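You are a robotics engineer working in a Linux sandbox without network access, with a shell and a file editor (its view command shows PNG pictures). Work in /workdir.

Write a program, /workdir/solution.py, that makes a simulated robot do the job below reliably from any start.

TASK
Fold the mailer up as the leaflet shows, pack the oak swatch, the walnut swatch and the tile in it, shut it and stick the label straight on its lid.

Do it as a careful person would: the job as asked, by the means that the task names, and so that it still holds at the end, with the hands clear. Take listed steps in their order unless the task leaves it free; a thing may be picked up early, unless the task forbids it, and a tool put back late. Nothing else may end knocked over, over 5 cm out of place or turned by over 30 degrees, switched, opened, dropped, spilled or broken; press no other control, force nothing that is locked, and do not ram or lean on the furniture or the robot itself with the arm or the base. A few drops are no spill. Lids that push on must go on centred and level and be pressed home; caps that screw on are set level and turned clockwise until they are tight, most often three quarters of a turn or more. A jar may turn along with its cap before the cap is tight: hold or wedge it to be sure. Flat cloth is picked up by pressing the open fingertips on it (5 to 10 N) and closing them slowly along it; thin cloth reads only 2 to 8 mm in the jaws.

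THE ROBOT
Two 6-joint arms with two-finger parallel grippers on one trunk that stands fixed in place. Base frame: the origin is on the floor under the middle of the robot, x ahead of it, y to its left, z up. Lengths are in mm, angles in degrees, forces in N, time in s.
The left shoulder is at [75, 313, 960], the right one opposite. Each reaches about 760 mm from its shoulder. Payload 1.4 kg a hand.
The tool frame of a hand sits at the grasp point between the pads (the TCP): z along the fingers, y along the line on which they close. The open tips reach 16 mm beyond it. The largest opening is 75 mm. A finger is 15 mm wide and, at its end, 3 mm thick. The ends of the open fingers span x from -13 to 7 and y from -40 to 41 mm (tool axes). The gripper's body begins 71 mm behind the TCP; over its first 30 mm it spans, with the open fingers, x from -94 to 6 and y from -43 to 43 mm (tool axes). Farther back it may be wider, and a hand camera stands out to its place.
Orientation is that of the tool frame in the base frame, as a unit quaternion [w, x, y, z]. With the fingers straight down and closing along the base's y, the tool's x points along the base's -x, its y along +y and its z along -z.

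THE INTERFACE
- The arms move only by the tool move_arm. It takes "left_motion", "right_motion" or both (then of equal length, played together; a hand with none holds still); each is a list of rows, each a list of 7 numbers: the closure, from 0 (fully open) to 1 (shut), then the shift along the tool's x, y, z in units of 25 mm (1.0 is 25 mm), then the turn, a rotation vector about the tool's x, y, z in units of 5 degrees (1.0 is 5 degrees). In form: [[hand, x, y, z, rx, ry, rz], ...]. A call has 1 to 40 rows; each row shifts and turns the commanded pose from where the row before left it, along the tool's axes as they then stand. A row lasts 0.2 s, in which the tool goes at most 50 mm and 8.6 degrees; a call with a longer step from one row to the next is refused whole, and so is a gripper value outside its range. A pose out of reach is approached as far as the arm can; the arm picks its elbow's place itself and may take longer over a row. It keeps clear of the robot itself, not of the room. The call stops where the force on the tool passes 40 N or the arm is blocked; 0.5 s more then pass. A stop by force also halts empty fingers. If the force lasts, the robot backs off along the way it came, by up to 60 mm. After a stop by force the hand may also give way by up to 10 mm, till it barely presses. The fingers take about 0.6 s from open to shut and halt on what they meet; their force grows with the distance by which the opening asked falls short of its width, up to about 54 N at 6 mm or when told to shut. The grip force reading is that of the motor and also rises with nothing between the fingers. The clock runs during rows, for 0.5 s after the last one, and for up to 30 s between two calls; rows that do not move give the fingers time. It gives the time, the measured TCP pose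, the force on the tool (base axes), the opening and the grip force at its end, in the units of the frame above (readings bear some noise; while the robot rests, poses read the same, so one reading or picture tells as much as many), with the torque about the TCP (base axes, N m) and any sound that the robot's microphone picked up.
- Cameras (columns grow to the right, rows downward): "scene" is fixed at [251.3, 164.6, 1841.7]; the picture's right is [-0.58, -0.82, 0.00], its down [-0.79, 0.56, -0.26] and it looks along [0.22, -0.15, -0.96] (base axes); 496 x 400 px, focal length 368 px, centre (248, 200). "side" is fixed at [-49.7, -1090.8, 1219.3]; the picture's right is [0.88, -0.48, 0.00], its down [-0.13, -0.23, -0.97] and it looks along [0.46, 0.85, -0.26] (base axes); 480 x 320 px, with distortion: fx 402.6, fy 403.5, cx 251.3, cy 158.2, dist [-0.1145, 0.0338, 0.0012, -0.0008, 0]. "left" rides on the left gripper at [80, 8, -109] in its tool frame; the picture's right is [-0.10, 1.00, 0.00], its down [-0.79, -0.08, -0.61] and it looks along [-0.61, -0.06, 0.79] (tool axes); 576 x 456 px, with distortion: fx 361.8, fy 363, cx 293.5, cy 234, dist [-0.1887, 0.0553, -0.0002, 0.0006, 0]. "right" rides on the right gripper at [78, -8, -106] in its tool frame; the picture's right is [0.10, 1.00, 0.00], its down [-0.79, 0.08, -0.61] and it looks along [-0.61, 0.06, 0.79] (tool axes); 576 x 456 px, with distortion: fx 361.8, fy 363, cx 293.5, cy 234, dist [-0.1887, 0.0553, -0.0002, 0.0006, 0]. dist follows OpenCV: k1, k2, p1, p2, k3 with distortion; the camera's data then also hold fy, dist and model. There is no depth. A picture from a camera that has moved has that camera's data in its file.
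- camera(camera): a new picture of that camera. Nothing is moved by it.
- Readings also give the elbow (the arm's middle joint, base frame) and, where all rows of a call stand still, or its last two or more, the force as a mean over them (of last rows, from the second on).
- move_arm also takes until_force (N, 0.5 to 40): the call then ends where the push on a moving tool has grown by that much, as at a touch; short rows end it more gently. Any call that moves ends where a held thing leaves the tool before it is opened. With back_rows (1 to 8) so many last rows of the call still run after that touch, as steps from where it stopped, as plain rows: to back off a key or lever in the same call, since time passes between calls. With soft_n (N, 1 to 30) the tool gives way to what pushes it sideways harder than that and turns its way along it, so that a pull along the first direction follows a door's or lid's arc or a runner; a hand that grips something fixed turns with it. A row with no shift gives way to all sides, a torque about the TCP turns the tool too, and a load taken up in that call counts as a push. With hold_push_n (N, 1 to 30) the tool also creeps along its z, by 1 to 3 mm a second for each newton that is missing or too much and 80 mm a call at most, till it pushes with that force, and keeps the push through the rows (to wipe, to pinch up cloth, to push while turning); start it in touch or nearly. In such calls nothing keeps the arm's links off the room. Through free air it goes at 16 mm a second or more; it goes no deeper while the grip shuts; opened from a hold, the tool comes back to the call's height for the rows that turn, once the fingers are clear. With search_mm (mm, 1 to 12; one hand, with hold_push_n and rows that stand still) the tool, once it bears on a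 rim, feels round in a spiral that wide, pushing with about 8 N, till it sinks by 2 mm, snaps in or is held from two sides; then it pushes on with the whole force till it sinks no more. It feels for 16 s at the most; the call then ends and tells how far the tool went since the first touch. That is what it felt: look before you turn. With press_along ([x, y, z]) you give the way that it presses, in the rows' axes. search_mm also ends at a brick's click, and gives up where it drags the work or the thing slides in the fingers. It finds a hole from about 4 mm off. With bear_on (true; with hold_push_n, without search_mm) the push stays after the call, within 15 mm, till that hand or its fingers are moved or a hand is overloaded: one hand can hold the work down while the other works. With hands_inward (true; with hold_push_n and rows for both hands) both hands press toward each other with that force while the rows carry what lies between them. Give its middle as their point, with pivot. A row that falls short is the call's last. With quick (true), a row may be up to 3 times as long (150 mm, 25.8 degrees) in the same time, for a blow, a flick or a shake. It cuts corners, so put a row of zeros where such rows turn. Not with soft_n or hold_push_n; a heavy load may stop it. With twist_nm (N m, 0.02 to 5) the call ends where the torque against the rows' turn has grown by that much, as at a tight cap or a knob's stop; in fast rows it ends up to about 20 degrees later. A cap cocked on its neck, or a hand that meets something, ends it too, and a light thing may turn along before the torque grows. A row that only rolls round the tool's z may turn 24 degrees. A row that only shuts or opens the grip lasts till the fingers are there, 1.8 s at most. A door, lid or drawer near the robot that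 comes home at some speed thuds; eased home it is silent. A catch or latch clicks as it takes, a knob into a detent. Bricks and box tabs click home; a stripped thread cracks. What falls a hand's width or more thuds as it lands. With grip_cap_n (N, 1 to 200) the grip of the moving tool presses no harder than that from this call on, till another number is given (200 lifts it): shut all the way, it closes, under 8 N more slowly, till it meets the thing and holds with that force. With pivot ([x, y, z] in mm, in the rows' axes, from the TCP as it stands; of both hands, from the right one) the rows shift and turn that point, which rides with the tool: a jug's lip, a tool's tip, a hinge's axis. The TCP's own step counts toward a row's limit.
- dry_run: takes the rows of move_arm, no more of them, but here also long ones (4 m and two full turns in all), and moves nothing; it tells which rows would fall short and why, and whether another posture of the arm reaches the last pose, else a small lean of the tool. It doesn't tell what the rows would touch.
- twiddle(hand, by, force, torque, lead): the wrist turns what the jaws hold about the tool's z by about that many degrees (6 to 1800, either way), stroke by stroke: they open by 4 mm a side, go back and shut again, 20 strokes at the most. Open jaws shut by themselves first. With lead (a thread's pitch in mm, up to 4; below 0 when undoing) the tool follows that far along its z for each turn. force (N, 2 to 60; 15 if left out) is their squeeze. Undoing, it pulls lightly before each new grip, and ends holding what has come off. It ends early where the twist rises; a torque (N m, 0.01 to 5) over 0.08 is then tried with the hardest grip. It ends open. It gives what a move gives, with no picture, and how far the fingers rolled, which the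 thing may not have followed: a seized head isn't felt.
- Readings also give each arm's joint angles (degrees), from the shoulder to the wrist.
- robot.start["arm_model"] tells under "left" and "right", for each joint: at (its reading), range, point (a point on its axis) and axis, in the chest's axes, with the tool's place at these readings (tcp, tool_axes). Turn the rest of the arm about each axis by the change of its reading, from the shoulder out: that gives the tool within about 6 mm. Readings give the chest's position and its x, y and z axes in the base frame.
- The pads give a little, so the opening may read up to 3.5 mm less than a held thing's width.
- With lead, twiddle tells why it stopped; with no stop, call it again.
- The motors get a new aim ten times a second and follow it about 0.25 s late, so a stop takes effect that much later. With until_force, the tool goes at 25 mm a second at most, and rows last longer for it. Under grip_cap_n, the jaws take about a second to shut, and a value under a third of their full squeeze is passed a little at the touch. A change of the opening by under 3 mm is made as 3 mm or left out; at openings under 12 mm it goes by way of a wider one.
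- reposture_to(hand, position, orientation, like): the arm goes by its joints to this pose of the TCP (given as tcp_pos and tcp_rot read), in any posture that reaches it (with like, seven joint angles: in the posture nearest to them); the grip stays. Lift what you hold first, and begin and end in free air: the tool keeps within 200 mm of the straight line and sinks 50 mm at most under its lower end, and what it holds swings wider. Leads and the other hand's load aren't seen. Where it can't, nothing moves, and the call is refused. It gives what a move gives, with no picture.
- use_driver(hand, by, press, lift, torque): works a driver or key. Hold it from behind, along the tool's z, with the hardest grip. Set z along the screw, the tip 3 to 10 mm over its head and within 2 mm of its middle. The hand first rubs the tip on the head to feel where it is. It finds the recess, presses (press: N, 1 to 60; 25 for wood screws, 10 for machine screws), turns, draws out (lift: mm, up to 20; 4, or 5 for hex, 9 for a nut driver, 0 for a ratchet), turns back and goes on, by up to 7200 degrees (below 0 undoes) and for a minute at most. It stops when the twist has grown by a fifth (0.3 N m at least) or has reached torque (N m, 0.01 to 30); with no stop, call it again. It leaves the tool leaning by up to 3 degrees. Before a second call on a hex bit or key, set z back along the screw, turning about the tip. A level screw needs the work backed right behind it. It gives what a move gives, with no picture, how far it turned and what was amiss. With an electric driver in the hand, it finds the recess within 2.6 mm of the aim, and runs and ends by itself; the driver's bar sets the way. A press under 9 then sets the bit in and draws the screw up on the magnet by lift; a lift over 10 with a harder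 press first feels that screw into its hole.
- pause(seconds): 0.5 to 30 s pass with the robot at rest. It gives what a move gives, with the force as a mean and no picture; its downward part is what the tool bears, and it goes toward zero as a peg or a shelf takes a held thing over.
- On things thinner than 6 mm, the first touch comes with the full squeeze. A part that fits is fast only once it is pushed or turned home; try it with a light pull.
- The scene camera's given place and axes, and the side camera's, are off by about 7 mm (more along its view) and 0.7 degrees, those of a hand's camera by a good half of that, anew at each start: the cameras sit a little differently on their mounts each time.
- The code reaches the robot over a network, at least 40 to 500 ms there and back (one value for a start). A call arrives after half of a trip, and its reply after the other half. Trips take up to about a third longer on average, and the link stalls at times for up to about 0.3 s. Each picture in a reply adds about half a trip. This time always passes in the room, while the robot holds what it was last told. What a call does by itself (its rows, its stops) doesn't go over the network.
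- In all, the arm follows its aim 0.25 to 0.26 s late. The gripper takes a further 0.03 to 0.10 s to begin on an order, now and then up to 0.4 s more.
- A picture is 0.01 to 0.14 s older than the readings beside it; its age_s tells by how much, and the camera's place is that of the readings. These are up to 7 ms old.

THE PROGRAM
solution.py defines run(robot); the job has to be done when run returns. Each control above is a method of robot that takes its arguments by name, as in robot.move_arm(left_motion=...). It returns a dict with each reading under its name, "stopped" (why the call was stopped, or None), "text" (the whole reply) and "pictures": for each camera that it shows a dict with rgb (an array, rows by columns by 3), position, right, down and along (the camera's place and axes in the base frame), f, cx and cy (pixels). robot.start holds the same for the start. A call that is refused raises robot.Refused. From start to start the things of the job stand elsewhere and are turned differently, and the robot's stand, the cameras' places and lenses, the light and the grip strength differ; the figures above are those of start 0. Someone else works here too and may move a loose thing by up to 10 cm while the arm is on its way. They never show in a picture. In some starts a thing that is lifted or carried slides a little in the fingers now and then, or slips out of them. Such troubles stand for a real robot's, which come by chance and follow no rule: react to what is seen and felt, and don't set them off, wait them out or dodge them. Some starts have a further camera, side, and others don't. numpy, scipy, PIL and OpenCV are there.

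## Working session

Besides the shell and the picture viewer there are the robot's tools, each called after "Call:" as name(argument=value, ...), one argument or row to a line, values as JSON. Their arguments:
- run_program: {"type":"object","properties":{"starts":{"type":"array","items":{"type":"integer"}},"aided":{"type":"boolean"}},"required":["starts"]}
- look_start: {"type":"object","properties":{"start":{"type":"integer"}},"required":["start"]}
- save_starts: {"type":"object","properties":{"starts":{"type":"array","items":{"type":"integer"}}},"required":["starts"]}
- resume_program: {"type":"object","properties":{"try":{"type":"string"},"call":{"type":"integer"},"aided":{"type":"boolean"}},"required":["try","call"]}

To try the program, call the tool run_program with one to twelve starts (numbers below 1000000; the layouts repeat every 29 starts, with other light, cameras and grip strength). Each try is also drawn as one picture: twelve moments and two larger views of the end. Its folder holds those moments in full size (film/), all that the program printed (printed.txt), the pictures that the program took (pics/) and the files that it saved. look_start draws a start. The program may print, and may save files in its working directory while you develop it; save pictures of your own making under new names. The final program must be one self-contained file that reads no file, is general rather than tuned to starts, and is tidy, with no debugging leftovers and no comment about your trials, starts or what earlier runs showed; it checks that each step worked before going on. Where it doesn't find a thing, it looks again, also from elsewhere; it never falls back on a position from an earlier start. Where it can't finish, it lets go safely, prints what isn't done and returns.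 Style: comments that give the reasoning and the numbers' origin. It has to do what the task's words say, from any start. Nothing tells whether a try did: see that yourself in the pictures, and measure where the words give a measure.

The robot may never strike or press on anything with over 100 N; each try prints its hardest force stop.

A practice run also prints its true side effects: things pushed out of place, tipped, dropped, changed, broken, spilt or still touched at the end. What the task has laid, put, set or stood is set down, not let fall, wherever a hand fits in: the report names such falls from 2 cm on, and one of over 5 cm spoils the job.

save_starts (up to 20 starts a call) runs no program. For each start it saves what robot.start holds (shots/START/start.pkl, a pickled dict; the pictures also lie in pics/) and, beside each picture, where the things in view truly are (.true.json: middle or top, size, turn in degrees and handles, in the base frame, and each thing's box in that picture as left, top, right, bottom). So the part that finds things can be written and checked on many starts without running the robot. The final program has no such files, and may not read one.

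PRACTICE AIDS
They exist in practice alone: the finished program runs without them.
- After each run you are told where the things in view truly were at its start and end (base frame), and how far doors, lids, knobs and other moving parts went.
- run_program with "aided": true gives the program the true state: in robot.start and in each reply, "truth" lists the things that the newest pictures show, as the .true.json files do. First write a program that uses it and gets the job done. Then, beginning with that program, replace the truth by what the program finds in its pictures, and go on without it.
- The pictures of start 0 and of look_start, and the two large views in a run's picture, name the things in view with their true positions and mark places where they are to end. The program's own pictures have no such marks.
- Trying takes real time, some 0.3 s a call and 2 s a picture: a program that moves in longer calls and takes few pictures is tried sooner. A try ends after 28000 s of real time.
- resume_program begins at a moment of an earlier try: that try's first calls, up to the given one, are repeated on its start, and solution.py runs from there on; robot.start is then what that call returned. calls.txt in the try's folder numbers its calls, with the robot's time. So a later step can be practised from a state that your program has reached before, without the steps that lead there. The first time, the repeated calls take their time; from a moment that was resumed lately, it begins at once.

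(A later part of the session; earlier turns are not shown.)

```bash
cd /workdir && cat src/f_find.py src/g_a_hands.py
```

```text
# ---------------------------------------------------------------- finding things

SAMPLES = ("oak swatch", "walnut swatch", "tile")
SAMPLE, LABEL, FEEDER, TABLE = vec(70, 45, 16), vec(80, 70, .3), vec(120, 118, 76), vec(700, 1300, 40)
FEEDER_BEHIND = 48      # its middle from the label's, toward the label's top line
TABLE_TOP = 740.0       # to begin with; the hand cameras measure it


def ramp(x, zero, one):
    return np.clip((x - zero) / (one - zero), 0, 1)


def rectangle(size, centre=(0, 0)):
    return np.array([(-1, -1), (1, -1), (1, 1), (-1, 1)]) * size[:2] / 2 + centre


class Ground:
    """A picture laid out on a level plane, with its colours taken relative to the bare table's."""

    def __init__(self, view, centre, half, cell):
        x, y = (middle + np.arange(-reach, reach + cell / 2, cell) for middle, reach in zip(centre, half))
        self.points = np.stack([*np.meshgrid(x, y, indexing="ij"), np.full((len(x), len(y)), centre[2])], -1)
        self.view, self.cell, self.pixels = view, cell, view.pixels(self.points)
        self.warm = sample(view.masked(view.warmth), self.pixels) - view.table_warmth
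        self.bright = sample(view.masked(view.grey), self.pixels) / view.table_grey

    def bare(self, table, mailer, things):
        """The cells in which the camera should see the table and nothing else that is known."""
        eye, points = self.view.eye, self.points
        rays = (points - eye) / (eye[2] - points[..., 2:])
        taken = mailer.hit(eye, rays.reshape(-1, 3))[0].reshape(points.shape[:2]) >= 0
        for box in things.values():
            for z in np.linspace(-.9, .9, 5) * box.half[2] + box.centre[2]:
                taken |= box.distance(eye + rays * (eye[2] - z)) < 0
        taken = cv2.dilate(taken.astype(np.uint8), np.ones((int(4 / self.cell) * 2 + 1,) * 2)) > 0
        return ~taken & (np.abs(points - table.centre) < table.half - 4)[..., :2].all(-1)

    def template(self, outlines, yaw):
        reach = int(max(np.linalg.norm(outline, axis=1).max() for outline in outlines) / self.cell) + 8
        mask = np.zeros((2 * reach + 1,) * 2, np.uint8)
        for outline in outlines:
            cells = outline @ turn(Z * yaw)[1::-1, :2].T / self.cell + reach
            cv2.fillPoly(mask, [np.round(cells * 16).astype(np.int32)], 1, shift=4)
        return mask

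    def match(self, likeness, outlines, yaws, around=4):
        """Where the shape is most like the thing, and the cells around it least: score (1 at best), place, yaw."""
        signed, best = np.nan_to_num(likeness - .5).astype(np.float32), (-np.inf, None, None)
        for yaw in yaws:
            inside = self.template(outlines, yaw)
            ring = cv2.dilate(inside, cv2.getStructuringElement(cv2.MORPH_ELLIPSE, (2 * around + 1,) * 2)) - inside
            kernel = (inside / inside.sum() - ring / ring.sum()).astype(np.float32)
            score = cv2.filter2D(signed, -1, kernel, borderType=cv2.BORDER_CONSTANT)
            if score.max() > best[0]:
                best = float(score.max()), self.points[np.unravel_index(score.argmax(), score.shape)], float(yaw)
        return best


def take_table_colour(view, z):
    """The table fills most of the ground before the robot, and is the bluest broad thing on it."""
    x, y = np.meshgrid(np.arange(370, 680, 6.), np.arange(-560, 560, 6.))
    pixels = view.pixels(np.stack([x, y, np.full_like(x, z)], -1))
    warmth, grey = sample(view.masked(view.warmth), pixels), sample(view.masked(view.grey), pixels)
    lit = grey > .6 * np.nanpercentile(np.r_[grey.ravel(), 0], 75)
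    if lit.sum() < 30:
        warmth, grey, lit = view.warmth, view.grey, ~view.hidden
    bare = lit & (warmth < np.percentile(warmth[lit], 10) + .06)
    view.table_warmth, view.table_grey = np.median(warmth[bare]), np.median(grey[bare])


def whole_table(view, z, cell):
    return Ground(view, vec(560, 0, z), (460, 800), cell)


def find_table(view, z):
    """It stands square to the robot."""
    ground = whole_table(view, z, 4)
    bare = ramp(ground.warm, .06, .02) * ramp(ground.bright, .5, .7)
    score, place, _ = ground.match(bare, [rectangle(TABLE)], [0], 7)
    return Box(place - Z * TABLE[2] / 2, TABLE) if score > .15 else None


def find_blank(view, z):
    ground = whole_table(view, z, 5)
    outlines = [np.array(panel[3]) for panel in PANELS.values()]
    score, place, yaw = ground.match(ramp(ground.warm, .08, .18), outlines, range(0, 360, 3), 6)
    return Mailer(place, yaw) if score > .55 else None


def find_leaflet(view, table, mailer):
    """The broad patch of paper on the table. It leans back, so its foot is the patch's near edge."""
    ground = whole_table(view, mailer.origin[2], 4)
    paper = (ground.warm > .045) & ground.bare(table, mailer, {})
    paper = cv2.morphologyEx(paper.astype(np.uint8), cv2.MORPH_OPEN, np.ones((17, 17)))
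    count, labels, stats, _ = cv2.connectedComponentsWithStats(paper)
    if count < 2:
        return None
    patch = labels == 1 + stats[1:, cv2.CC_STAT_AREA].argmax()
    columns = np.flatnonzero(patch.any(0))
    near = ground.points[patch.argmax(0)[columns], columns]
    axes = turn(-Z * np.degrees(np.arctan(siegelslopes(near[:, 0], near[:, 1])[0])))
    foot, own = np.median(near @ axes[:, 0]), ground.points[patch] @ axes
    across = own[own[:, 0] < foot + 50, 1]
    # It is 430 mm wide: what is not seen of that may be at either end.
    return Box(axes @ (foot + 120, (across.min() + across.max()) / 2, mailer.origin[2] + 160),
               (250, max(np.ptp(across), 860 - np.ptp(across)) + 16, 320), axes)


def sample_likeness(warm, bright, name):
    """How much each place looks like that sample's top. The woods carry a white sticker."""
    white = ramp(bright, 1.1, 1.35) * ramp(warm, .22, .14)
    oak = ramp(warm, .12, .22) * ramp(bright, .62, .8)
    walnut = ramp(warm, .09, .17) * ramp(bright, .8, .66) * ramp(bright, .24, .34)
    if name == "tile":
        return np.maximum(white, .5 * ramp(warm, .04, .07) * ramp(warm, .22, .14) * ramp(bright, .4, .6))
    return np.maximum(oak if name == "oak swatch" else walnut, .45 * white)


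def find_sample(ground, name, free):
    """free marks the cells where it may lie."""
    likeness = np.where(free, sample_likeness(ground.warm, ground.bright, name), 0)
    score, place, yaw = ground.match(likeness, [rectangle(SAMPLE)], range(0, 180, 5), int(10 / ground.cell))
    return Box(place - Z * SAMPLE[2] / 2, SAMPLE, turn(Z * yaw)), score


def find_label(ground):
    """White, with the bar code at its foot and the dark feeder behind its head."""
    white = cv2.morphologyEx(np.nan_to_num(ramp(ground.bright, 1.15, 1.4) * ramp(ground.warm, .16, .1)),
                             cv2.MORPH_CLOSE, np.ones((int(12 / ground.cell),) * 2))
    score, place, yaw = ground.match(white, [rectangle(LABEL)], range(0, 180, 3), int(10 / ground.cell))

    def dark(box, behind, size):
        part = Box(box.centre + behind * box.axes[:, 1], (*size, 2), box.axes).distance(ground.points) < 0
        return -np.nan_to_num(ground.bright[part], nan=1).sum() / max(part.sum(), 1)

    turned = [Box(place, LABEL, turn(Z * (yaw + quarter))) for quarter in range(0, 360, 90)]
    return max(turned, key=lambda box: dark(box, 70, (90, 50)) + 2 * dark(box, -17, (50, 14))), score


def fit_top(view, image, box, reaches):
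    """Shift and turn a box till its top's rim lies where the image falls; None if much of it is not seen."""
    corners = rectangle(2 * box.half)
    own = np.array([(*(a + (b - a) * t), box.half[2]) for a, b in zip(corners, np.roll(corners, -1, 0))
                    for t in np.linspace(.1, .9, 12)])
    along = np.repeat([X, Y, -X, -Y], 12, 0)

    def moved(x):
        return Box(box.centre + (x[0], x[1], 0), 2 * box.half, turn(Z * x[2]) @ box.axes)

    def rim(x, offset=0):
        return view.pixels(moved(x).centre + (own + offset) @ moved(x).axes.T)

    change = np.zeros(3)
    for reach in reaches:
        pixels = rim(change)
        normals = (rim(change, along) - pixels)[:, ::-1] * (1, -1)
        normals *= np.sign(((rim(change, np.cross(along, Z)) - pixels) * normals).sum(1, keepdims=True))
        normals /= np.linalg.norm(normals, axis=1, keepdims=True)
        offsets, falls = find_steps(image, pixels, normals, reach)
        good = np.nan_to_num(falls) > .3
        if np.sum(good.reshape(4, -1).sum(1) >= 4) < 3:
            return None
        found = pixels + offsets[:, None] * normals
        change = least_squares(lambda x: np.nan_to_num(((rim(x) - found) * normals).sum(1)[good]), change,
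                               loss="cauchy", f_scale=reach / 4).x
    return moved(change)

# ---------------------------------------------------------------- what the hands do

PRESS = 18          # N on the card: enough for friction to hold it, and well short of the 40 N stop
FRICTION = .55      # of card on the table
KEPT = .595         # the share of a bend that a crease keeps ...
CREEP = 7           # ... once it has been held for so many seconds
STARTED = 8         # degrees at which a fingertip gets under a flap


def crease_moment(name, angle):
    """N mm that hold a crease at that angle: all of the first 12 degrees is spring, and 40 % of the rest."""
    length = np.ptp(np.array(PANELS[name][3]) @ np.abs(PANELS[name][2][::-1]))
    return np.sign(angle) * length * .02 * min(abs(angle), 7 + .4 * abs(angle))


def reaching(arm, p, least=0):
    """The tilt that a hand facing away from its shoulder needs to get down at p."""
    return float(np.clip((arm.outward(p)[1] - 420) / 4.4, least, 38))


class Hands:
    """The strokes that the job is made of."""

    def __init__(self, robot):
        self.robot = robot
        self.body = Body(robot)
        self.left, self.right = self.body.arms
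        self.room = Room(self.body)
        self.packed, self.labelled = set(), False

    @property
    def mailer(self):
        return self.room.mailer

    def expect(self, angles):
        self.room.mailer = self.mailer.folded(angles)

    def move(self, arm, *poses, **options):
        if not self.body.move(arm, *poses, **options):
            raise Trouble("the %s hand was stopped: %s" % (arm.name, self.body.reply["stopped"]))

    def stroke(self, arm, *poses, **options):
        """Move, and carry on after the stop that comes when card slides out from between the open fingers."""
        holder = self.body.other(arm)
        held = holder.goal
        for _ in range(3):
            if self.body.move(arm, *poses, **options):
                return
            if "left the tool" not in (self.body.reply["stopped"] or ""):
                break
            self.body.move(holder, held)
            poses = poses[np.argmin([norm(pose.p - arm.at().p) for pose in poses]):]
        raise Trouble("the %s hand was stopped: %s" % (arm.name, self.body.reply["stopped"]))

    def dwell(self):
        self.body.pause(CREEP)

    def travel(self, arm, pose):
        self.room.travel(arm, pose)

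    def go_home(self, *arms):
        for arm in arms:
            if norm(arm.at().p - arm.home().p) > 30:
                self.room.travel(arm, arm.home())

    def approach(self, arm, pose, way=Z * 35, within=1.2):
        """Travel to a place that far off the pose, then go straight in and settle."""
        self.travel(arm, pose.but(way))
        self.move(arm, pose, step=15, rest=1)
        self.body.settle(arm, within=within)

    def press(self, poses, force=PRESS):
        """Set fingertips down and press. The push is aimed for only once they are down."""
        for arm, pose in poses.items():
            self.travel(arm, pose.but(Z * 35))
        self.body.move_both({arm: [pose.but(Z * 6)] for arm, pose in poses.items()}, step=15, rest=1)
        self.body.settle(*poses, within=2.5, rounds=2)
        self.body.move_both({arm: [pose.but(push=-Z * 3), pose.but(push=-Z * force)]
                             for arm, pose in poses.items()}, step=4, rest=1)

    def lift_off(self, *arms, height=40):
        """Ease the push, then rise from where the fingertips are."""
        here = {arm: Pose(arm.at().p, arm.goal.R, arm.goal.opening) for arm in arms}
        for arm in arms:
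            arm.trim = np.zeros(6)
        self.body.move_both({arm: [pose, pose.but(Z * 12), pose.but(Z * height)] for arm, pose in here.items()},
                            step=15)

    def start_flap(self, name, along=0, tilt=20):
        """Raise a flat flap's edge far enough to get a fingertip under it.

        One fingertip stands on the card behind the crease and the other pad squeezes the flap's edge.
        Rocking about the first bends the crease by 34 degrees, of which 13 stay."""
        arm, crease = self.left, Crease(self.mailer, name)
        pivot = crease.flat(along, flap_depth(name) + 4.5 - FULL_OPENING, CARD / 2)

        def span(angle, width, opening, force, share=1.0):
            pose = crease.pose(pivot, angle, tilt, width, 1, -Z * force)
            return pose.but(opening=opening, push=pose.push, moment=share * pose.moment)

        self.approach(arm, span(88, 75, 75, 0).but(Z * 6))
        self.move(arm, span(88, 75, 75, 3, .5), span(88, 75, 75, 20, .7), step=4, rest=1)
        free = span(128, 68, 75, 0)
        self.body.move(arm, span(88, 73, 50, 20, .7), span(88, 71, 50, 21, .7), span(88, 70, 50, 22, .7),
                       span(105, 69, 50, 22), span(128, 68, 50, 22), span(128.5, 68, 50, 20), span(128, 68, 75, 18),
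                       free, grip_cap_n=14)
        self.move(arm, free.but(Z * 30), grip_cap_n=200)
        self.expect({name: 14})
```

```bash
cd /workdir && cat src/g_look.py src/h_move.py
```

```text
# ---------------------------------------------------------------- looking


class Looker(Hands):
    """Finds the things, and finds out how far the robot's readings are off."""

    def __init__(self, robot):
        super().__init__(robot)
        self.scene_error, self.calibrated, self.label = np.zeros(6), False, None

    def picture(self, camera):
        return self.robot.camera(camera=camera)["pictures"][camera]

    def scene(self):
        view = View(self.picture("scene")).nudged(self.scene_error)
        view.hide(np.vstack([whole_arm(arm) for arm in self.body.arms]), 8 if self.calibrated else 18)
        take_table_colour(view, TABLE_TOP)
        return view

    def hand_view(self, arm):
        view = HandView(self.picture(arm.name), arm)
        view.hide(whole_arm(self.body.other(arm)), 8)
        take_table_colour(view, TABLE_TOP)
        return view

    def stand_aside(self, x=190, y=550):
        """Both hands high up beside the table, where they hide least of it."""
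        tracks = {}
        for arm in self.body.arms:
            arm.goal, arm.trim = Pose((x, arm.side * y, 990), tool(0), FULL_OPENING), np.zeros(6)
            tracks[arm] = [(q, FULL_OPENING) for q in self.body.between(arm, arm.joints(*arm.aim), arm.solve(arm.goal))]
        self.body.play(tracks, rest=1)

    def survey(self, view):
        """Table, flat blank, leaflet, feeder and samples from a scene picture. True if all were there."""
        room = self.room
        z = room.top if room.table else TABLE_TOP
        table, blank = find_table(view, z), find_blank(view, z)
        if not table or not blank:
            return False
        room.table, room.mailer = table, fit_flat(view, blank)
        far_strip = Box(table.centre + (220, 0, 180), (260, TABLE[1], 320))
        room.things = {"leaflet": find_leaflet(view, table, room.mailer) or far_strip}
        return all([self.spot_label(view)] + [self.spot_sample(view, name) for name in SAMPLES])

    def ground(self, view, height, near=None):
        """The whole table at that height over it, or finer what lies near a place."""
        table, z = self.room.table, self.room.top + height
        if near is None:
            return Ground(view, vec(*table.centre[:2], z), table.half[:2] + 20, 3.5)
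        return Ground(view, vec(*near[:2], z), (170, 170), 2)

    def spot_label(self, view, near=None):
        """Put the feeder down in the room; returns its label, or None if the view doesn't show that."""
        label, score = find_label(self.ground(view, FEEDER[2] - 1, near))
        if score < .62:
            return None
        label = fit_top(view, ramp(view.grey / view.table_grey, 1.0, 1.4), label, (5, 3, 2)) or label
        self.label = label
        self.room.things["feeder"] = Box(label.centre + label.axes @ (0, FEEDER_BEHIND, 1 - FEEDER[2] / 2), FEEDER,
                                         label.axes)
        return label

    def spot_sample(self, view, name, near=None):
        """Put the sample down in the room if the view shows it lying on the table."""
        room, ground = self.room, self.ground(view, SAMPLE[2], near)
        fixed = {key: box for key, box in room.things.items() if key not in SAMPLES}
        box, score = find_sample(ground, name, ground.bare(room.table, self.mailer, fixed))
        if score < .5:
            return None
        likeness = sample_likeness(view.warmth - view.table_warmth, view.grey / view.table_grey, name)
        room.things[name] = fit_top(view, view.masked(likeness), box, (5, 3)) or box
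        return room.things[name]

    def viewpoints(self, arm, count):
        """Poses over the blank, as unlike as can be, from which the camera has much of its rim in clear view."""
        lens, pool = self.hand_view(arm), []
        rim, outward = (each[OUTER_RIM] @ self.mailer.axes.T for each in (RIM_PLACE, RIM_NORMAL))
        for x, y, height, heading, tilt, lean in np.random.default_rng(0).uniform(
                (300, -90, 70, -25, -15, -30), (560, 260, 190, 115, 50, 35), (900, 6)):
            pose = Pose((x, arm.side * y, self.room.top + height), tool(-arm.side * heading, tilt, arm.side * lean),
                        FULL_OPENING)
            q = arm.solve(pose, spare=8)
            if q is None:
                continue
            # The fingers stand in the lower 60 % of the picture.
            off = np.abs(lens.foreseen(q).pixels(self.mailer.origin + rim) - lens.centre * (1, .45))
            seen = outward[(off < lens.centre * (.92, .38)).all(1), :2]
            if np.linalg.eigvalsh(seen.T @ seen)[0] > 22 and self.room.margin(arm, [pose]) > 30:
                pool.append((q / (20, 15, 20, 25, 25, 45), pose))
        chosen = pool[:1]
        while 0 < len(chosen) < min(count, len(pool)):
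            chosen.append(max(pool, key=lambda each: min(norm(each[0] - other[0]) for other in chosen)))
        return [pose for _, pose in sorted(chosen, key=lambda each: each[0][5])]

    def sight(self, arm):
        """Pictures of the blank from one hand: the sightings, and where its own fingers show."""
        sightings, fingers = [], []
        for pose in self.viewpoints(arm, 11):
            try:
                self.room.travel(arm, pose, least=20)
            except Trouble:
                continue
            view = self.hand_view(arm)
            fit = sight_blank(view, self.mailer, vec(30, 30, 30, 10, 10, 10))
            if fit:
                sightings.append((view, view.nudged(fit[0]), fit[1]))
            fingers.append(finger_pixels(view.light, view.own_fingers(arm.error)))
        self.go_home(arm)
        fingers = [each for each in fingers if each is not None]
        if len(sightings) < 5 or not fingers:
            raise Trouble("the %s hand's camera doesn't make out the blank" % arm.name)
        return sightings, (sightings[0][0], np.median(fingers, 0))

    def calibrate(self):
        """The blank is the yardstick: each hand looks at it in many postures, then the scene camera does."""
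        before = self.mailer
        seen = {arm: self.sight(arm) for arm in self.body.arms}
        view = self.scene()
        after = fit_flat(view, before)
        if strokes_between(before, after) > .03:
            raise Trouble("the blank was moved while the hands looked at it")
        mailer, self.misses = calibrate([each for sightings, _ in seen.values() for each in sightings],
                                        {arm: fingers for arm, (_, fingers) in seen.items()}, before)
        fit = sight_blank(view, mailer, 3 * view.doubt)
        if not fit:
            raise Trouble("the scene camera doesn't make out the blank")
        self.scene_error, self.calibrated = fit[0], True
        self.room.table.centre[2] += mailer.origin[2] - self.room.top
        for arm in self.body.arms:
            self.body.anchor(arm)

    def aimed(self, place, target, heading=None):
        """The hand at that place, with the target in the clear part of its camera's picture."""
        heading, tilt = bearing(target - place) if heading is None else heading, 0
        for _ in range(4):
            way = (target - place - tool(heading, tilt) @ (80, 0, -125)) @ turn(Z * heading)
            tilt = bearing((-way[2], way[0])) - 17
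        return Pose(place, tool(heading, tilt, bearing((-way[2], way[1]))), FULL_OPENING)

    def go_looking(self):
        """Both hands to where they see the mailer from either side and leave it in the scene camera's view."""
        for arm in self.body.arms:
            self.room.travel(arm, self.aimed(vec(330, 260 * arm.side, 980), self.mailer.point(0, 15, 30)))

# ---------------------------------------------------------------- making room

STROKE = vec(100, 100, 32)          # the most that one stroke shifts and turns the blank
GRIP_SPOTS = np.array([(u, v, CARD) for u in range(-210, 211, 30) for v in range(-90, 271, 30)
                       if PANEL_MAP[v + 116:v + 145, u + 226:u + 255].min() >= 0])


def strokes_between(a, b):
    return max(norm((b.origin - a.origin)[:2]) / STROKE[0], abs(b.yaw - a.yaw) / STROKE[2])


def stations(route, per_stroke=4):
    """Places of the mailer along a route."""
    places = []
    for a, b in zip(route, route[1:]):
        count = int(np.ceil(per_stroke * strokes_between(a, b))) + 1
        places += [a.toward(b, (i + 1) / count) for i in range(count)]
    return places


def footprint(places):
    return np.vstack([place.origin + RIM_PLACE[::3] @ place.axes.T + Z * 8 for place in places])


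class Mover(Looker):
    """Sets samples aside and slides the flat blank to where both hands can work on it."""

    def route(self, goal):
        """The shortest way for the blank that keeps it on the table and off the feeder and the leaflet."""
        room, start = self.room, self.mailer
        fixed = [box for name, box in room.things.items() if name not in SAMPLES]

        def clearance(places):
            rim = footprint(places)
            # The blank's weight centres 45 mm behind the middle of its floor.
            return min([box.distance(rim).min() for box in fixed]
                       + [place.point(0, 45)[0] - room.edge - 20 for place in places])

        short = wrap(goal.yaw - start.yaw)
        routes = []
        for swivel in (short, short - 360 * np.sign(short))[:1 + (abs(short) > 130)]:
            end = Mailer(goal.origin, start.yaw + swivel, start.angles)
            routes += [[start, end]]
            routes += [[start, Mailer((x, y, goal.origin[2]), start.yaw + share * swivel), end]
                       for x in np.linspace(max(room.edge + 50, 340), min(room.edge + 200, 520), 5)
                       for y in range(-70, 180, 40) for share in (0, .25, .5, .75, 1)]
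        routes.sort(key=lambda route: sum(map(strokes_between, route, route[1:])) + .2 * len(route))
        enough, best = min(25, clearance([start]) - 1, clearance([goal]) - 1), (-np.inf, None)
        for route in routes:
            best = max(best, (clearance(stations(route)), route), key=lambda each: each[0])
            if best[0] >= enough:
                break
        return best[1]

    def pressing(self, arm, spot, places):
        """Poses of shut fingers that ride on a spot of the blank through those places."""
        points = [place.point(*spot) for place in places]
        R = tool(arm.outward(np.mean(points, 0))[0] * .7, max(reaching(arm, p) for p in points))
        return [bearing_on(p, R, -Z) for p in points]

    def grip_spots(self, places):
        """Where both hands can press on the blank all through a stroke, well apart; None if nowhere."""
        paths = np.array([place.origin + GRIP_SPOTS @ place.axes.T for place in places])
        usable = (paths[..., 0] > max(self.room.edge + 25, 300)).all(0)
        far = [np.linalg.norm((paths - arm.shoulder)[..., :2], axis=-1).max(0) for arm in self.body.arms]
        fit = [np.where(usable & (r < 590), -.4 * np.maximum(r - 450, 0)
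                        - np.maximum(360 - paths[..., 0].min(0), 0), -np.inf) for r in far]
        apart = (paths[:, :, None, 1] - paths[:, None, :, 1]).min(0)
        score = np.where(apart > 140, fit[0][:, None] + fit[1] - np.abs(apart - 250) / 2, -np.inf)
        for flat in np.argsort(-score, axis=None)[:25]:
            i, j = np.unravel_index(flat, score.shape)
            if not np.isfinite(score[i, j]):
                break
            poses = {arm: self.pressing(arm, GRIP_SPOTS[k], places) for arm, k in zip(self.body.arms, (i, j))}
            boxes = self.room.things | {"table": self.room.table}
            if all(self.room.margin(arm, [pose, pose.but(Z * 40), self.dragging(pose, poses[arm])], ("table",),
                                    other, boxes) > 12
                   for arm in poses for pose, other in zip(poses[arm], poses[self.body.other(arm)])):
                return poses
        return None

    @staticmethod
    def dragging(pose, path):
        way = path[-1].p - path[0].p
        return pose.but(push=(PRESS - 3) * (FRICTION * way / max(norm(way), 8) - Z))

    def slide_once(self, goal):
        """One stroke along the route: pressing fingertips grip the card a little better than the table does."""
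        start, after = self.route(goal)[:2]
        whole = 1 / max(strokes_between(start, after), 1)
        for share in (whole, whole * .6, whole * .3):
            poses = self.grip_spots([start.toward(after, share * t) for t in (0, .5, 1)])
            if poses:
                break
        else:
            raise Trouble("the hands find no hold on the blank")
        self.press({arm: path[0] for arm, path in poses.items()}, PRESS - 3)
        self.body.move_both({arm: [self.dragging(pose, path) for pose in path] for arm, path in poses.items()},
                            step=12, rest=1)
        self.body.settle(*poses, within=5, rounds=2, only=(X, Y), most=15)
        self.lift_off(*poses)
        self.room.mailer = start.toward(after, share)

    def sample_grasp(self, name, tidy=False):
        """The best grasp across the sample's width, or None. One that is not tidy may be askew or off centre."""
        box, arm, found = self.room.things[name], self.left, []
        out, _ = arm.outward(box.centre)
        along = out + wrap(box.yaw - out, 180)
        for heading in (along, along - 180 * np.sign(along - out)):
            for skew in (0,) if tidy else (0, 12, 24, 34):
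                for tilt in (25, 31, 37) if tidy else (25, 31, 37, 43, 15, 5):
                    for back in (0,) if tidy else (0, 12, 22):
                        cost = skew + back + abs(tilt - 25) / 2 + abs(heading - out) / 10
                        place = box.centre - back * turn(Z * heading)[:, 0] - Z * (SAMPLE[2] / 2 - 3.5)
                        R = tool(heading - skew * np.sign(heading - out), tilt)
                        found.append((cost, Pose(place + Z * TIP_HALF * sin(tilt), R, 72 if skew else 66)))
        for _, pose in sorted(found, key=lambda each: each[0]):
            if self.room.margin(arm, [pose, pose.but(Z * 28)], (name, "table") + tuple(NAMES)) > 4:
                return pose
        return None

    def take_sample(self, name, pose):
        arm = self.left
        self.approach(arm, pose, Z * 28, within=1.5)
        self.move(arm, pose.but(opening=25), rest=4, grip_cap_n=10)
        self.move(arm, pose.but(opening=0), rest=1, grip_cap_n=200)
        if not SAMPLE[1] - 6 < arm.opening < 66:
            self.move(arm, pose.but(), pose.but(Z * 28), step=15)
            raise Trouble("the fingers missed the " + name)

    def set_down(self, pose, opening, push=3):
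        """Lower what the left hand holds until the ground bears it, and let go."""
        arm = self.left
        self.move(arm, pose.but(Z * 22, 0), step=15, rest=1)
        self.body.settle(arm)
        self.move(arm, pose.but(Z * 4, 0), pose.but(opening=0, push=-Z * push), step=6, rest=1)
        if (arm.at().p - pose.p)[2] > 6:
            # Caught on a neighbour's edge: sideways it slips off that, and shoves the neighbour aside.
            self.move(arm, *[pose.but(pose.R[:, 1] * aside, 0, -Z * 3) for aside in (12, -12, 0)], step=4, rest=1)
        self.move(arm, arm.goal.but(), arm.goal.but(opening=opening), rest=2)

    def parking_place(self, name, busy):
        """The nearest free spot at which the left hand can take the sample up again with ease."""
        room, arm, box = self.room, self.left, self.room.things[name]
        others = [room.things[other].centre for other in SAMPLES if other != name and other in room.things]
        spots = np.array([(x, y, box.centre[2]) for x in np.arange(max(room.edge + 60, 350), 620, 15)
                          for y in np.arange(250, room.table.centre[1] + room.table.half[1] - 60, 15)])
        spots = spots[np.linalg.norm((spots - arm.shoulder)[:, :2], axis=1) < 570]
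        free = np.linalg.norm(spots[:, None] - busy, axis=2).min(1) > 62
        for other in others:
            free &= np.linalg.norm(spots - other, axis=1) > 90
        return sorted(spots[free], key=lambda spot: norm(spot - box.centre))

    def park(self, name, busy):
        """Carry a sample aside, low over the table, and leave it pointing away from the shoulder."""
        room, arm, box = self.room, self.left, self.room.things[name]
        grasp = self.sample_grasp(name)
        if grasp is None:
            raise Trouble("the %s is out of reach" % name)
        heading = bearing(grasp.R[:, 1]) - 90
        boxes = {key: each for key, each in room.obstacles().items() if key != name}
        for spot in self.parking_place(name, busy)[:60]:
            swivel = wrap(arm.outward(spot)[0] - heading)
            way = [grasp.swung(box.centre, Z * swivel * t).but((spot - box.centre) * t + Z * 28, 0)
                   for t in np.linspace(0, 1, 5)]
            end = way[-1].but(-Z * 28, 60)
            if room.margin(arm, way + [end], ("table",), boxes=boxes) > 6:
                break
        else:
            raise Trouble("there is no room to set the %s aside" % name)
        self.take_sample(name, grasp)
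        self.move(arm, *way, step=20)
        self.set_down(end, 60)
        self.move(arm, end.but(Z * 28), step=15)
        room.things[name] = Box(spot, SAMPLE, turn(Z * (box.yaw + swivel)))
```

```bash
cd /workdir && cat src/i_fold.py src/j_pack.py src/k_shut.py
```

```text
# ---------------------------------------------------------------- folding


class Folder(Mover):
    """The leaflet's steps 2 to 5."""

    def fold_front(self, to=148):
        """With the blank sideways: the left hand holds the floor, a right finger pushes the wall over."""
        mailer, arm = self.mailer, self.right
        crease = Crease(mailer, "front")

        def finger(angle, effort=0.0, radius=42):
            opening = np.interp(angle, (40, 90), (45, 20))
            return crease.pose(crease.polar(25, radius, angle, -CARD / 2), 60, 20, opening, -1,
                               effort * crease_moment("front", angle) / radius * crease.radial(angle + 90))

        self.press({self.left: bearing_on(mailer.point(0, 26, CARD), tool(mailer.yaw, 20, -35), -Z)})
        self.approach(arm, crease.pose(crease.flat(25, 74, 2), 60, 20, 45, -1), Z * 25)
        self.move(arm, finger(3, radius=48), step=6)
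        self.move(arm, *[finger(angle, .8) for angle in np.linspace(15, to, 12)], step=8, rest=1)
        self.body.settle(arm, only=[crease.radial(to + 90)], within=.8)
        self.dwell()
        arm.trim = np.zeros(6)
        self.move(arm, *[finger(angle) for angle in np.linspace(to - 10, 60, 6)], finger(60).but(Z * 55), step=12)
        self.lift_off(self.left)
        self.expect({"front": KEPT * to})

    def fold_back(self, to=148):
        """The left hand grips lid and tuck flap as one and drives the back wall over, the lid leaning back."""
        mailer, arm = self.mailer, self.left
        crease = Crease(mailer, "back")
        edge, grip = TUCK_EDGE - HALF_WIDTH, TUCK_HINGE - LID_HINGE - 14

        def lower_finger(point, slope, opening=70):
            return crease.pose(point, slope, 20, opening, -1)

        def holding(back, lid, opening=0.0, effort=1.0):
            """back is the wall's angle, lid the lid's over the table."""
            hinge = crease.polar(0, WALL, back)
            pose = crease.pose(hinge + grip * crease.radial(lid), lid, 20, opening)
            moment = effort * crease_moment("lid", lid - back)
            push = (effort * crease_moment("back", back) - moment) / WALL * crease.radial(back + 90)
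            return pose.but(push=push, moment=np.cross(hinge - pose.p, push) + moment * crease.axis)

        self.press({self.right: mailer.pose((0, -50, CARD + 2.4), -90, 20, 0, 44)})
        # Along the table the fingertip passes clear under the tuck crease, in whose groove it would catch.
        self.approach(arm, lower_finger(crease.flat(0, edge + 12, 2), 55), Z * 25)
        self.move(arm, lower_finger(crease.flat(0, WALL + grip - 3, 1), 55), step=8, rest=1)
        self.body.settle(arm, within=2, rounds=2)
        spot = crease.polar(0, WALL, 18) + grip * crease.radial(32)
        self.move(arm, lower_finger(spot, 35), lower_finger(spot, 35, 0), step=8, rest=2)
        self.move(arm, *[holding(back, min(back + 10, 60)) for back in np.linspace(30, to, 13)], step=10, rest=1)
        self.body.settle(arm, only=[crease.radial(to + 90)])
        self.dwell()
        arm.trim = np.zeros(6)
        self.move(arm, *[holding(back, 60 - (to - back) / 3, 0, (back - 90) / (to - 90))
                         for back in np.linspace(to - 5, 90, 6)], step=10, rest=1)
        free = arm.goal.but(opening=40)
        self.move(arm, free, free.back(90), step=20)
        self.lift_off(self.right, height=80)
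        self.expect({"back": 83, "lid": -45, "tuck": 5})

    def wall_grip(self, arm, mailer, opening=0.0):
        """Jaws on the upright front wall, at the arm's own end of it and leaning away from the other end."""
        return mailer.pose((-50 * arm.side, -HALF_WIDTH, 40), -90 * arm.side, 33, 0, opening)

    def grip_wall(self, arm):
        pose = self.wall_grip(arm, self.mailer, 40)
        self.approach(arm, pose.but(self.mailer.axes @ (0, -6, 0)), Z * 45, within=2)
        self.move(arm, pose, pose.but(opening=0), rest=2, step=6)

    def let_go(self, arm, opening=30, way=Z * 50):
        """Ease all push where the hand stands, open and withdraw."""
        here = Pose(arm.at().p, arm.goal.R, arm.goal.opening)
        arm.trim = np.zeros(6)
        self.move(arm, here, here.but(opening=opening), rest=1, step=8)
        self.move(arm, here.but(way, opening), step=15)

    def carry(self, goal):
        """The left hand takes the mailer by its front wall to the goal, a little above the table."""
        arm, start = self.left, self.mailer
        self.grip_wall(arm)
        way = [self.wall_grip(arm, start.toward(goal, t)).but(Z * 22) for t in np.linspace(0, 1, 8)]
        self.move(arm, *way, step=12)
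        self.room.mailer = start.toward(goal, 1)
        self.set_down(self.wall_grip(arm, self.mailer), 0)
        self.let_go(arm)

    def fold_ears(self, side, ears):
        """The other hand holds the blank down by the flat side wall at its own end."""
        arm = getattr(self, side)
        holder = self.body.other(arm)
        self.press({holder: bearing_on(self.mailer.point(190 * arm.side, 0, CARD), tool(self.mailer.yaw + 90, 10), -Z)}, 12)
        for ear in ears:
            self.fold_ear(arm, ear.split()[1])
            self.expect({ear: 88})
        self.lift_off(holder)

    def fold_ear(self, arm, wall, to=148):
        """Pinch the ear from above and turn the hand about its crease. The grip keeps the wall upright, too."""
        mailer, s = self.mailer, -arm.side
        t, flip, tilt = (-1, 0, 5) if wall == "front" else (1, 180, 33)

        def holding(angle, opening=0.0, effort=0.0):
            along = vec(s * cos(angle), -t * sin(angle), 0)
            pose = mailer.pose(vec(s * EAR_HINGE, t * HALF_WIDTH, 44) + 35 * along, bearing(along) - 90 + flip, tilt,
                               0, opening)
            return pose.but(moment=-s * t * Z * effort * crease_moment("left back ear", angle))

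        # Where the wrist can't roll back as far as the ear stands, the jaws meet it askew.
        name = "%s %s ear" % (arm.name, wall)
        first = next((angle for angle in np.arange(mailer.angles[name], to, 5)
                      if arm.solve(holding(angle), spare=6) is not None), to)
        start = holding(first, 34 + .4 * (first - mailer.angles[name]))
        start = start.but((mailer.on(name, s * 125, t * 108) - start.p) * (1, 1, 0))
        self.approach(arm, start, -start.R[:, 2] * 45, within=2)
        self.move(arm, start.but(opening=0), holding(first), step=6, rest=2)
        self.move(arm, *[holding(angle, 0, 1) for angle in np.linspace(first + 10, to, 12)], step=8, rest=1)
        self.body.settle(arm, within=1.5, rounds=2)
        self.dwell()
        self.move(arm, *[holding(angle) for angle in np.linspace(to - 10, 90, 5)], step=8, rest=1)
        self.let_go(arm, 24, -arm.goal.R[:, 2] * 45)

    def roll_side(self, side):
        """Raise the outer wall and roll the inner wall over the ears, in one stroke of the inner finger."""
        mailer, arm = self.mailer, getattr(self, side)
        s, holder = -arm.side, self.body.other(arm)
        crease = Crease(mailer, side + " outer")

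        def shape(outer, roll):
            return mailer.folded({side + " outer": outer, side + " top": roll / 2, side + " inner": roll / 2})

        def raising(outer):
            """Until the inner wall is steeper than the finger's back, its edge rides on that."""
            roll = .4 * outer
            edge = shape(outer, roll).on(side + " inner", s * SIDE_EDGE, -7, -CARD / 2)
            slope = max(outer + roll, 55)
            tip = edge - 19 * crease.radial(slope) - 3 * crease.radial(slope + 90)
            tip[2] = max(tip[2], mailer.origin[2] + 4)
            return crease.pose(tip, 43, 25, np.interp(outer, (45, 80), (0, 66)), 1)

        def rolling(roll, squeeze=0.0):
            """From 90 degrees on, the outer finger keeps the outer wall from springing back."""
            tip = shape(90, roll).on(side + " inner", s * 206, -7, -CARD / 2)
            slope = np.interp(roll, (40, 90, 140), (45, 60, 88))
            width = ((crease.origin - tip) @ crease.out + CARD / 2) / sin(slope)
            opening = np.interp(roll, (65, 95), (66, width))
            pose = crease.pose(tip, slope, 25, opening, 1)
            return pose.but(opening=opening - squeeze, push=-Z * 2 * sin(roll))

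        # The other hand holds the far back ear down on the floor, which keeps the back wall upright.
        def ear_grip(back, opening=0.0):
            pose = mailer.pose((-s * EAR_HINGE, 22, 42), 0, 25, 0, opening)
            return pose.swung(mailer.point(0, HALF_WIDTH), (back - 90) * mailer.axes[:, 0])

        grip = ear_grip(max(mailer.angles["back"], 92 * (mailer.angles[holder.name + " outer"] < 45)))
        self.approach(holder, ear_grip(mailer.angles["back"], 34), Z * 40, within=2)
        self.move(holder, ear_grip(mailer.angles["back"]), rest=4, grip_cap_n=20)
        self.move(holder, grip.but(push=-Z * 8), step=4, rest=1)
        self.move(holder, grip.swung(mailer.point(-s * HALF_LENGTH, 0), -s * 6 * mailer.axes[:, 1]).but(push=-Z * 3),
                  step=6, rest=1)
        under = raising(10)
        self.approach(arm, under.but(crease.out * 28), Z * 30, within=2)
        self.move(arm, under, step=8)
        self.move(holder, grip.but(push=-Z * 10), step=6, rest=1)
        self.stroke(arm, *[raising(outer) for outer in range(20, 91, 10)], step=10, rest=1)
        for roll in ((45,55,65),(75,85,95),(105,115,125),(135,145,155),(165,175,180)):
            self.stroke(arm, *[rolling(r) for r in roll], step=8, rest=1)
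            self.body.settle(arm, within=2, rounds=1)
        self.stroke(arm, rolling(180, 9), rest=3)
        self.dwell()
        # Under a light grip the pads slip down the double wall, and drag the inner wall's tabs to the floor.
        for cap, force in ((10, 8), (10, 20), (7, 20)):
            self.body.move(arm, arm.goal.but(opening=0, push=-Z * force), rest=4, grip_cap_n=cap)
        self.let_go(arm, 30, Z * 70)
        self.move(arm, arm.goal.but(opening=0), grip_cap_n=200)
        self.expect({side + " " + part: 90 for part in ("outer", "top", "inner")})
        self.latch(arm)
        self.let_go(holder)
        self.move(holder, holder.goal, grip_cap_n=200)

    def latch(self, arm):
        """Press on the wall's top until its tabs have clicked into the floor."""
        mailer = self.mailer
        self.press({arm: bearing_on(mailer.point(-88 * arm.side, 0, 67), tool(mailer.yaw + 90, 5), -Z)}, 10)
        self.move(arm, arm.goal.but(push=-Z * 17), rest=3)
        self.lift_off(arm)

# ---------------------------------------------------------------- packing

# The samples lie side by side, clear of the wings and the tuck flap. The hand is too broad to set one
# down beside a wall, so the two light ones are set down nearer the middle and nudged outward.
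PACKED_V = 5.0
PACKED_U = {"oak swatch": -51.0, "walnut swatch": 51.0, "tile": 0.0}
SET_DOWN_U = 18.0


class Packer(Folder):
    def pack(self, name):
        arm, box, mailer = self.left, self.room.things[name], self.mailer
        grasp = self.sample_grasp(name, tidy=True)
        self.take_sample(name, grasp)
        held = arm.at()
        del self.room.things[name]
        side = np.sign(PACKED_U[name])
        swivel = wrap(mailer.yaw + 180 - bearing(grasp.R[:, 1]))
        spot = mailer.point(side * SET_DOWN_U, PACKED_V, CARD + SAMPLE[2] / 2)
        down = grasp.swung(box.centre, Z * swivel).but(spot - box.centre + Z * (held.p - grasp.p)[2], 0)
        self.move(arm, grasp.but(Z * 40, 0))
        self.approach(arm, down.but(Z * 85), Z * 15, within=2)
        # Between its neighbours there is room for the very tips only: they stay 4 mm higher.
        self.set_down(down.but(Z * 4 * (not side)), 49, 3 * abs(side))
        self.move(arm, down.but(Z * 26, 49), step=12)
        if side:
            self.nudge(side, abs(PACKED_U[name]))
        self.move(arm, arm.goal.but(Z * 85), step=20)
        self.packed.add(name)

    def nudge(self, side, to):
        """Push a sample outward with the back of the shut fingers, which is broad enough to keep it square."""
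        def pusher(u, w):
            return self.mailer.pose((side * (u - SAMPLE[1] / 2 - 5), 0, w), -side * 4, 22)

        self.move(self.left, pusher(SET_DOWN_U + 10, 30), pusher(SET_DOWN_U - 7, 30), pusher(SET_DOWN_U - 7, 9), step=12,
                  rest=1)
        self.body.settle(self.left, within=1.5)
        self.move(self.left, pusher(to - 3, 9), step=5, rest=1)
        self.move(self.left, pusher(to, 9), rest=1)
        self.body.settle(self.left, within=1)
        self.move(self.left, pusher(to - 15, 12), step=8)

# ---------------------------------------------------------------- shutting


class Shutter(Packer):
    """The leaflet's steps 6 and 7."""

    def raise_lid(self):
        """The left hand holds the box; a right finger behind the wing draws the lid up, and past upright."""
        mailer, arm = self.mailer, self.right
        hinge = Crease(mailer, "lid", -1)

        def behind(lid, clear=0.0):
            return hinge.pose(hinge.polar(WING_HINGE + 18, 78, lid, -CARD / 2 - clear), max(lid, 0), 40, 60, -1)

        lid = mailer.angles["lid"]
        self.grip_wall(self.left)
        self.move(self.left, self.left.goal.but(push=-Z * 6))
        start = behind(lid).but(-hinge.up * (12 - 25 * sin(min(lid, 0))))
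        self.approach(arm, start, -start.R[:, 2] * 45, within=2)
        self.stroke(arm, *[behind(angle) for angle in np.linspace(lid + 10, 20, 7)], step=8, rest=1)
        self.dwell()
        self.stroke(arm, behind(0, 12), behind(0, 12).back(50), step=12)
        self.let_go(self.left)
        self.expect({"lid": -3})

    def hold_lid(self, arm):
        """Pinch lid and tuck flap as one from above, hold them upright and press the box down by them."""
        hinge = Crease(self.mailer, "lid", arm.side)

        def holding(lid, opening=0.0):
            return hinge.pose(hinge.polar(-38 * arm.side, 93, lid), max(lid, 0), 35, opening)

        lid = self.mailer.angles["lid"]
        start = holding(lid, 60)
        self.approach(arm, start, Z * 85, within=2)
        self.move(arm, holding(lid, 10), holding(0), step=6, rest=2)
        self.move(arm, holding(0).but(push=-Z * 10), rest=1)
        self.body.settle(arm, only=(X, Y))

    def fold_wing(self, side, to=157):
        """With the lid held upright, shut fingers push the wing round its crease."""
        mailer, arm, name = self.mailer.folded({"lid": 0}), getattr(self, side), side + " wing"
        s, crease, holder = -arm.side, Crease(mailer, name), self.body.other(arm)

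        def finger(angle, effort=0.0, clear=0.0):
            R = tool(mailer.yaw + 90 + s * np.interp(angle, (60, 150), (90, 22)), 56)
            return bearing_on(crease.polar(LID_HINGE + 66, 42, angle, -CARD / 2 - clear), R, crease.radial(angle + 90), 0,
                              effort * crease_moment(name, angle) / 42)

        self.hold_lid(holder)
        first = mailer.angles[name]
        start = finger(first, 0, 22)
        self.approach(arm, start, -start.R[:, 2] * 30, within=2)
        self.move(arm, *[finger(angle, .6) for angle in np.linspace(first + 5, to - 4, 12)], step=8, rest=1)
        self.move(arm, finger(to, .6), rest=1)
        self.body.settle(arm, only=[crease.radial(to + 90)], within=.8)
        self.dwell()
        arm.trim = np.zeros(6)
        self.move(arm, *[finger(angle) for angle in np.linspace(to - 10, 85, 5)], finger(85, 0, 25), step=10)
        self.let_go(holder, 40, Z * 85)
        self.expect({name: KEPT * to, "lid": -2})

    def fold_tuck(self, to=140):
        """Pinch the tuck flap at its free edge and turn it over, while the lid leans back to make way."""
        mailer, arm = self.mailer, self.left

        def holding(angle, lid, opening=0.0, effort=0.0):
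            crease = Crease(mailer.folded({"lid": lid}), "tuck")
            pose = crease.pose(crease.polar(-32, 26, angle), angle, 10, opening)
            moment = effort * crease_moment("tuck", angle)
            push = (effort * crease_moment("lid", lid) - moment) / (TUCK_HINGE - LID_HINGE) * crease.up
            return pose.but(push=push - 2 * effort * crease.out,
                            moment=moment * crease.axis + np.cross(crease.flat(-32, 0) - pose.p, push))

        self.hold_rim()
        first, lid = mailer.angles["tuck"], mailer.angles["lid"]
        start = holding(first, lid, 44)
        start = Pose(start.p, holding(max(first, 18 - lid), lid).R, 44)
        self.approach(arm, start, -start.R[:, 2] * 45, within=2)
        self.move(arm, start.but(opening=0), rest=2)
        begin = max(first, 18 - lid)
        self.move(arm, *[holding(begin + (to - begin) * t, lid + (86 - to - lid) * t, 0, 1) for t in np.linspace(.1, 1, 12)],
                  step=8, rest=1)
        self.body.settle(arm, within=2, rounds=2)
        self.dwell()
        self.move(arm, *[holding(angle, 86 - angle) for angle in np.linspace(to - 10, 80, 6)], step=10, rest=1)
        self.let_go(arm, 24, -arm.goal.R[:, 2] * 50)
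        self.lift_off(self.right)
        self.expect({"tuck": KEPT * to, "lid": -3})

    def hold_rim(self):
        """The right hand holds the box down by the top of its side wall, leaning well away from the lid."""
        mailer, arm = self.mailer, self.right
        pose = bearing_on(mailer.point(86.5, -30, 66), tool(mailer.yaw + 160, 62), -Z)
        self.approach(arm, pose.but(Z * 5), within=1)
        self.move(arm, pose.but(push=-Z * 3), pose.but(push=-Z * 10 - mailer.axes[:, 0]), step=4, rest=1)

    def shut_lid(self):
        """The rear finger pushes the lid down; the front finger holds the tuck flap in till it is behind the wall."""
        mailer, arm, depth = self.mailer, self.left, 33
        hinge = Crease(mailer, "lid")

        def pushing(lid, lean=0, opening=FULL_OPENING, force=1.2, radius=TUCK_HINGE - LID_HINGE - depth):
            return hinge.pose(hinge.polar(-15, radius, lid, -CARD / 2), lean, 22, opening, -1,
                              force * hinge.radial(lid + 90))

        def tucking(lid, tuck):
            """Both fingertips at the same depth down either side of the crease. The pads give by some 7 mm."""
            half = 90 - tuck / 2
            pose = pushing(lid, lid - half, 2 * depth * sin(half) + CARD * cos(half))
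            return pose.but(opening=pose.opening - 7 * (tuck - 85) / 50, push=pose.push)

        lid = mailer.angles["lid"]
        self.approach(arm, pushing(lid, force=0, radius=92).but(-hinge.up * 10), Z * 45, within=2)
        self.stroke(arm, *[pushing(angle, radius=92 - angle * .3) for angle in np.linspace(10, 48, 5)], step=8, rest=1)
        self.body.settle(arm, within=1.5, rounds=2)
        self.stroke(arm, tucking(48, 85), step=5, rest=3, grip_cap_n=20)
        self.stroke(arm, *[tucking(47, tuck) for tuck in (95, 105, 115, 125, 135)], step=4, rest=2)
        self.stroke(arm, *[tucking(lid, 135) for lid in (54, 61, 68)], step=4, rest=2)
        self.stroke(arm, pushing(70, 30, 38, 2.5), pushing(72, 15, 50, 3), pushing(74, 5, 62, 3), step=3, rest=1)
        self.stroke(arm, pushing(82, 0, 70, 3), pushing(90, 0, 75, 3), step=6, rest=1, grip_cap_n=200)
        self.move(arm, pushing(90, force=10), rest=2)
        self.dwell()
        self.lift_off(arm, height=70)
        self.expect({"lid": 90, "tuck": 90})
```

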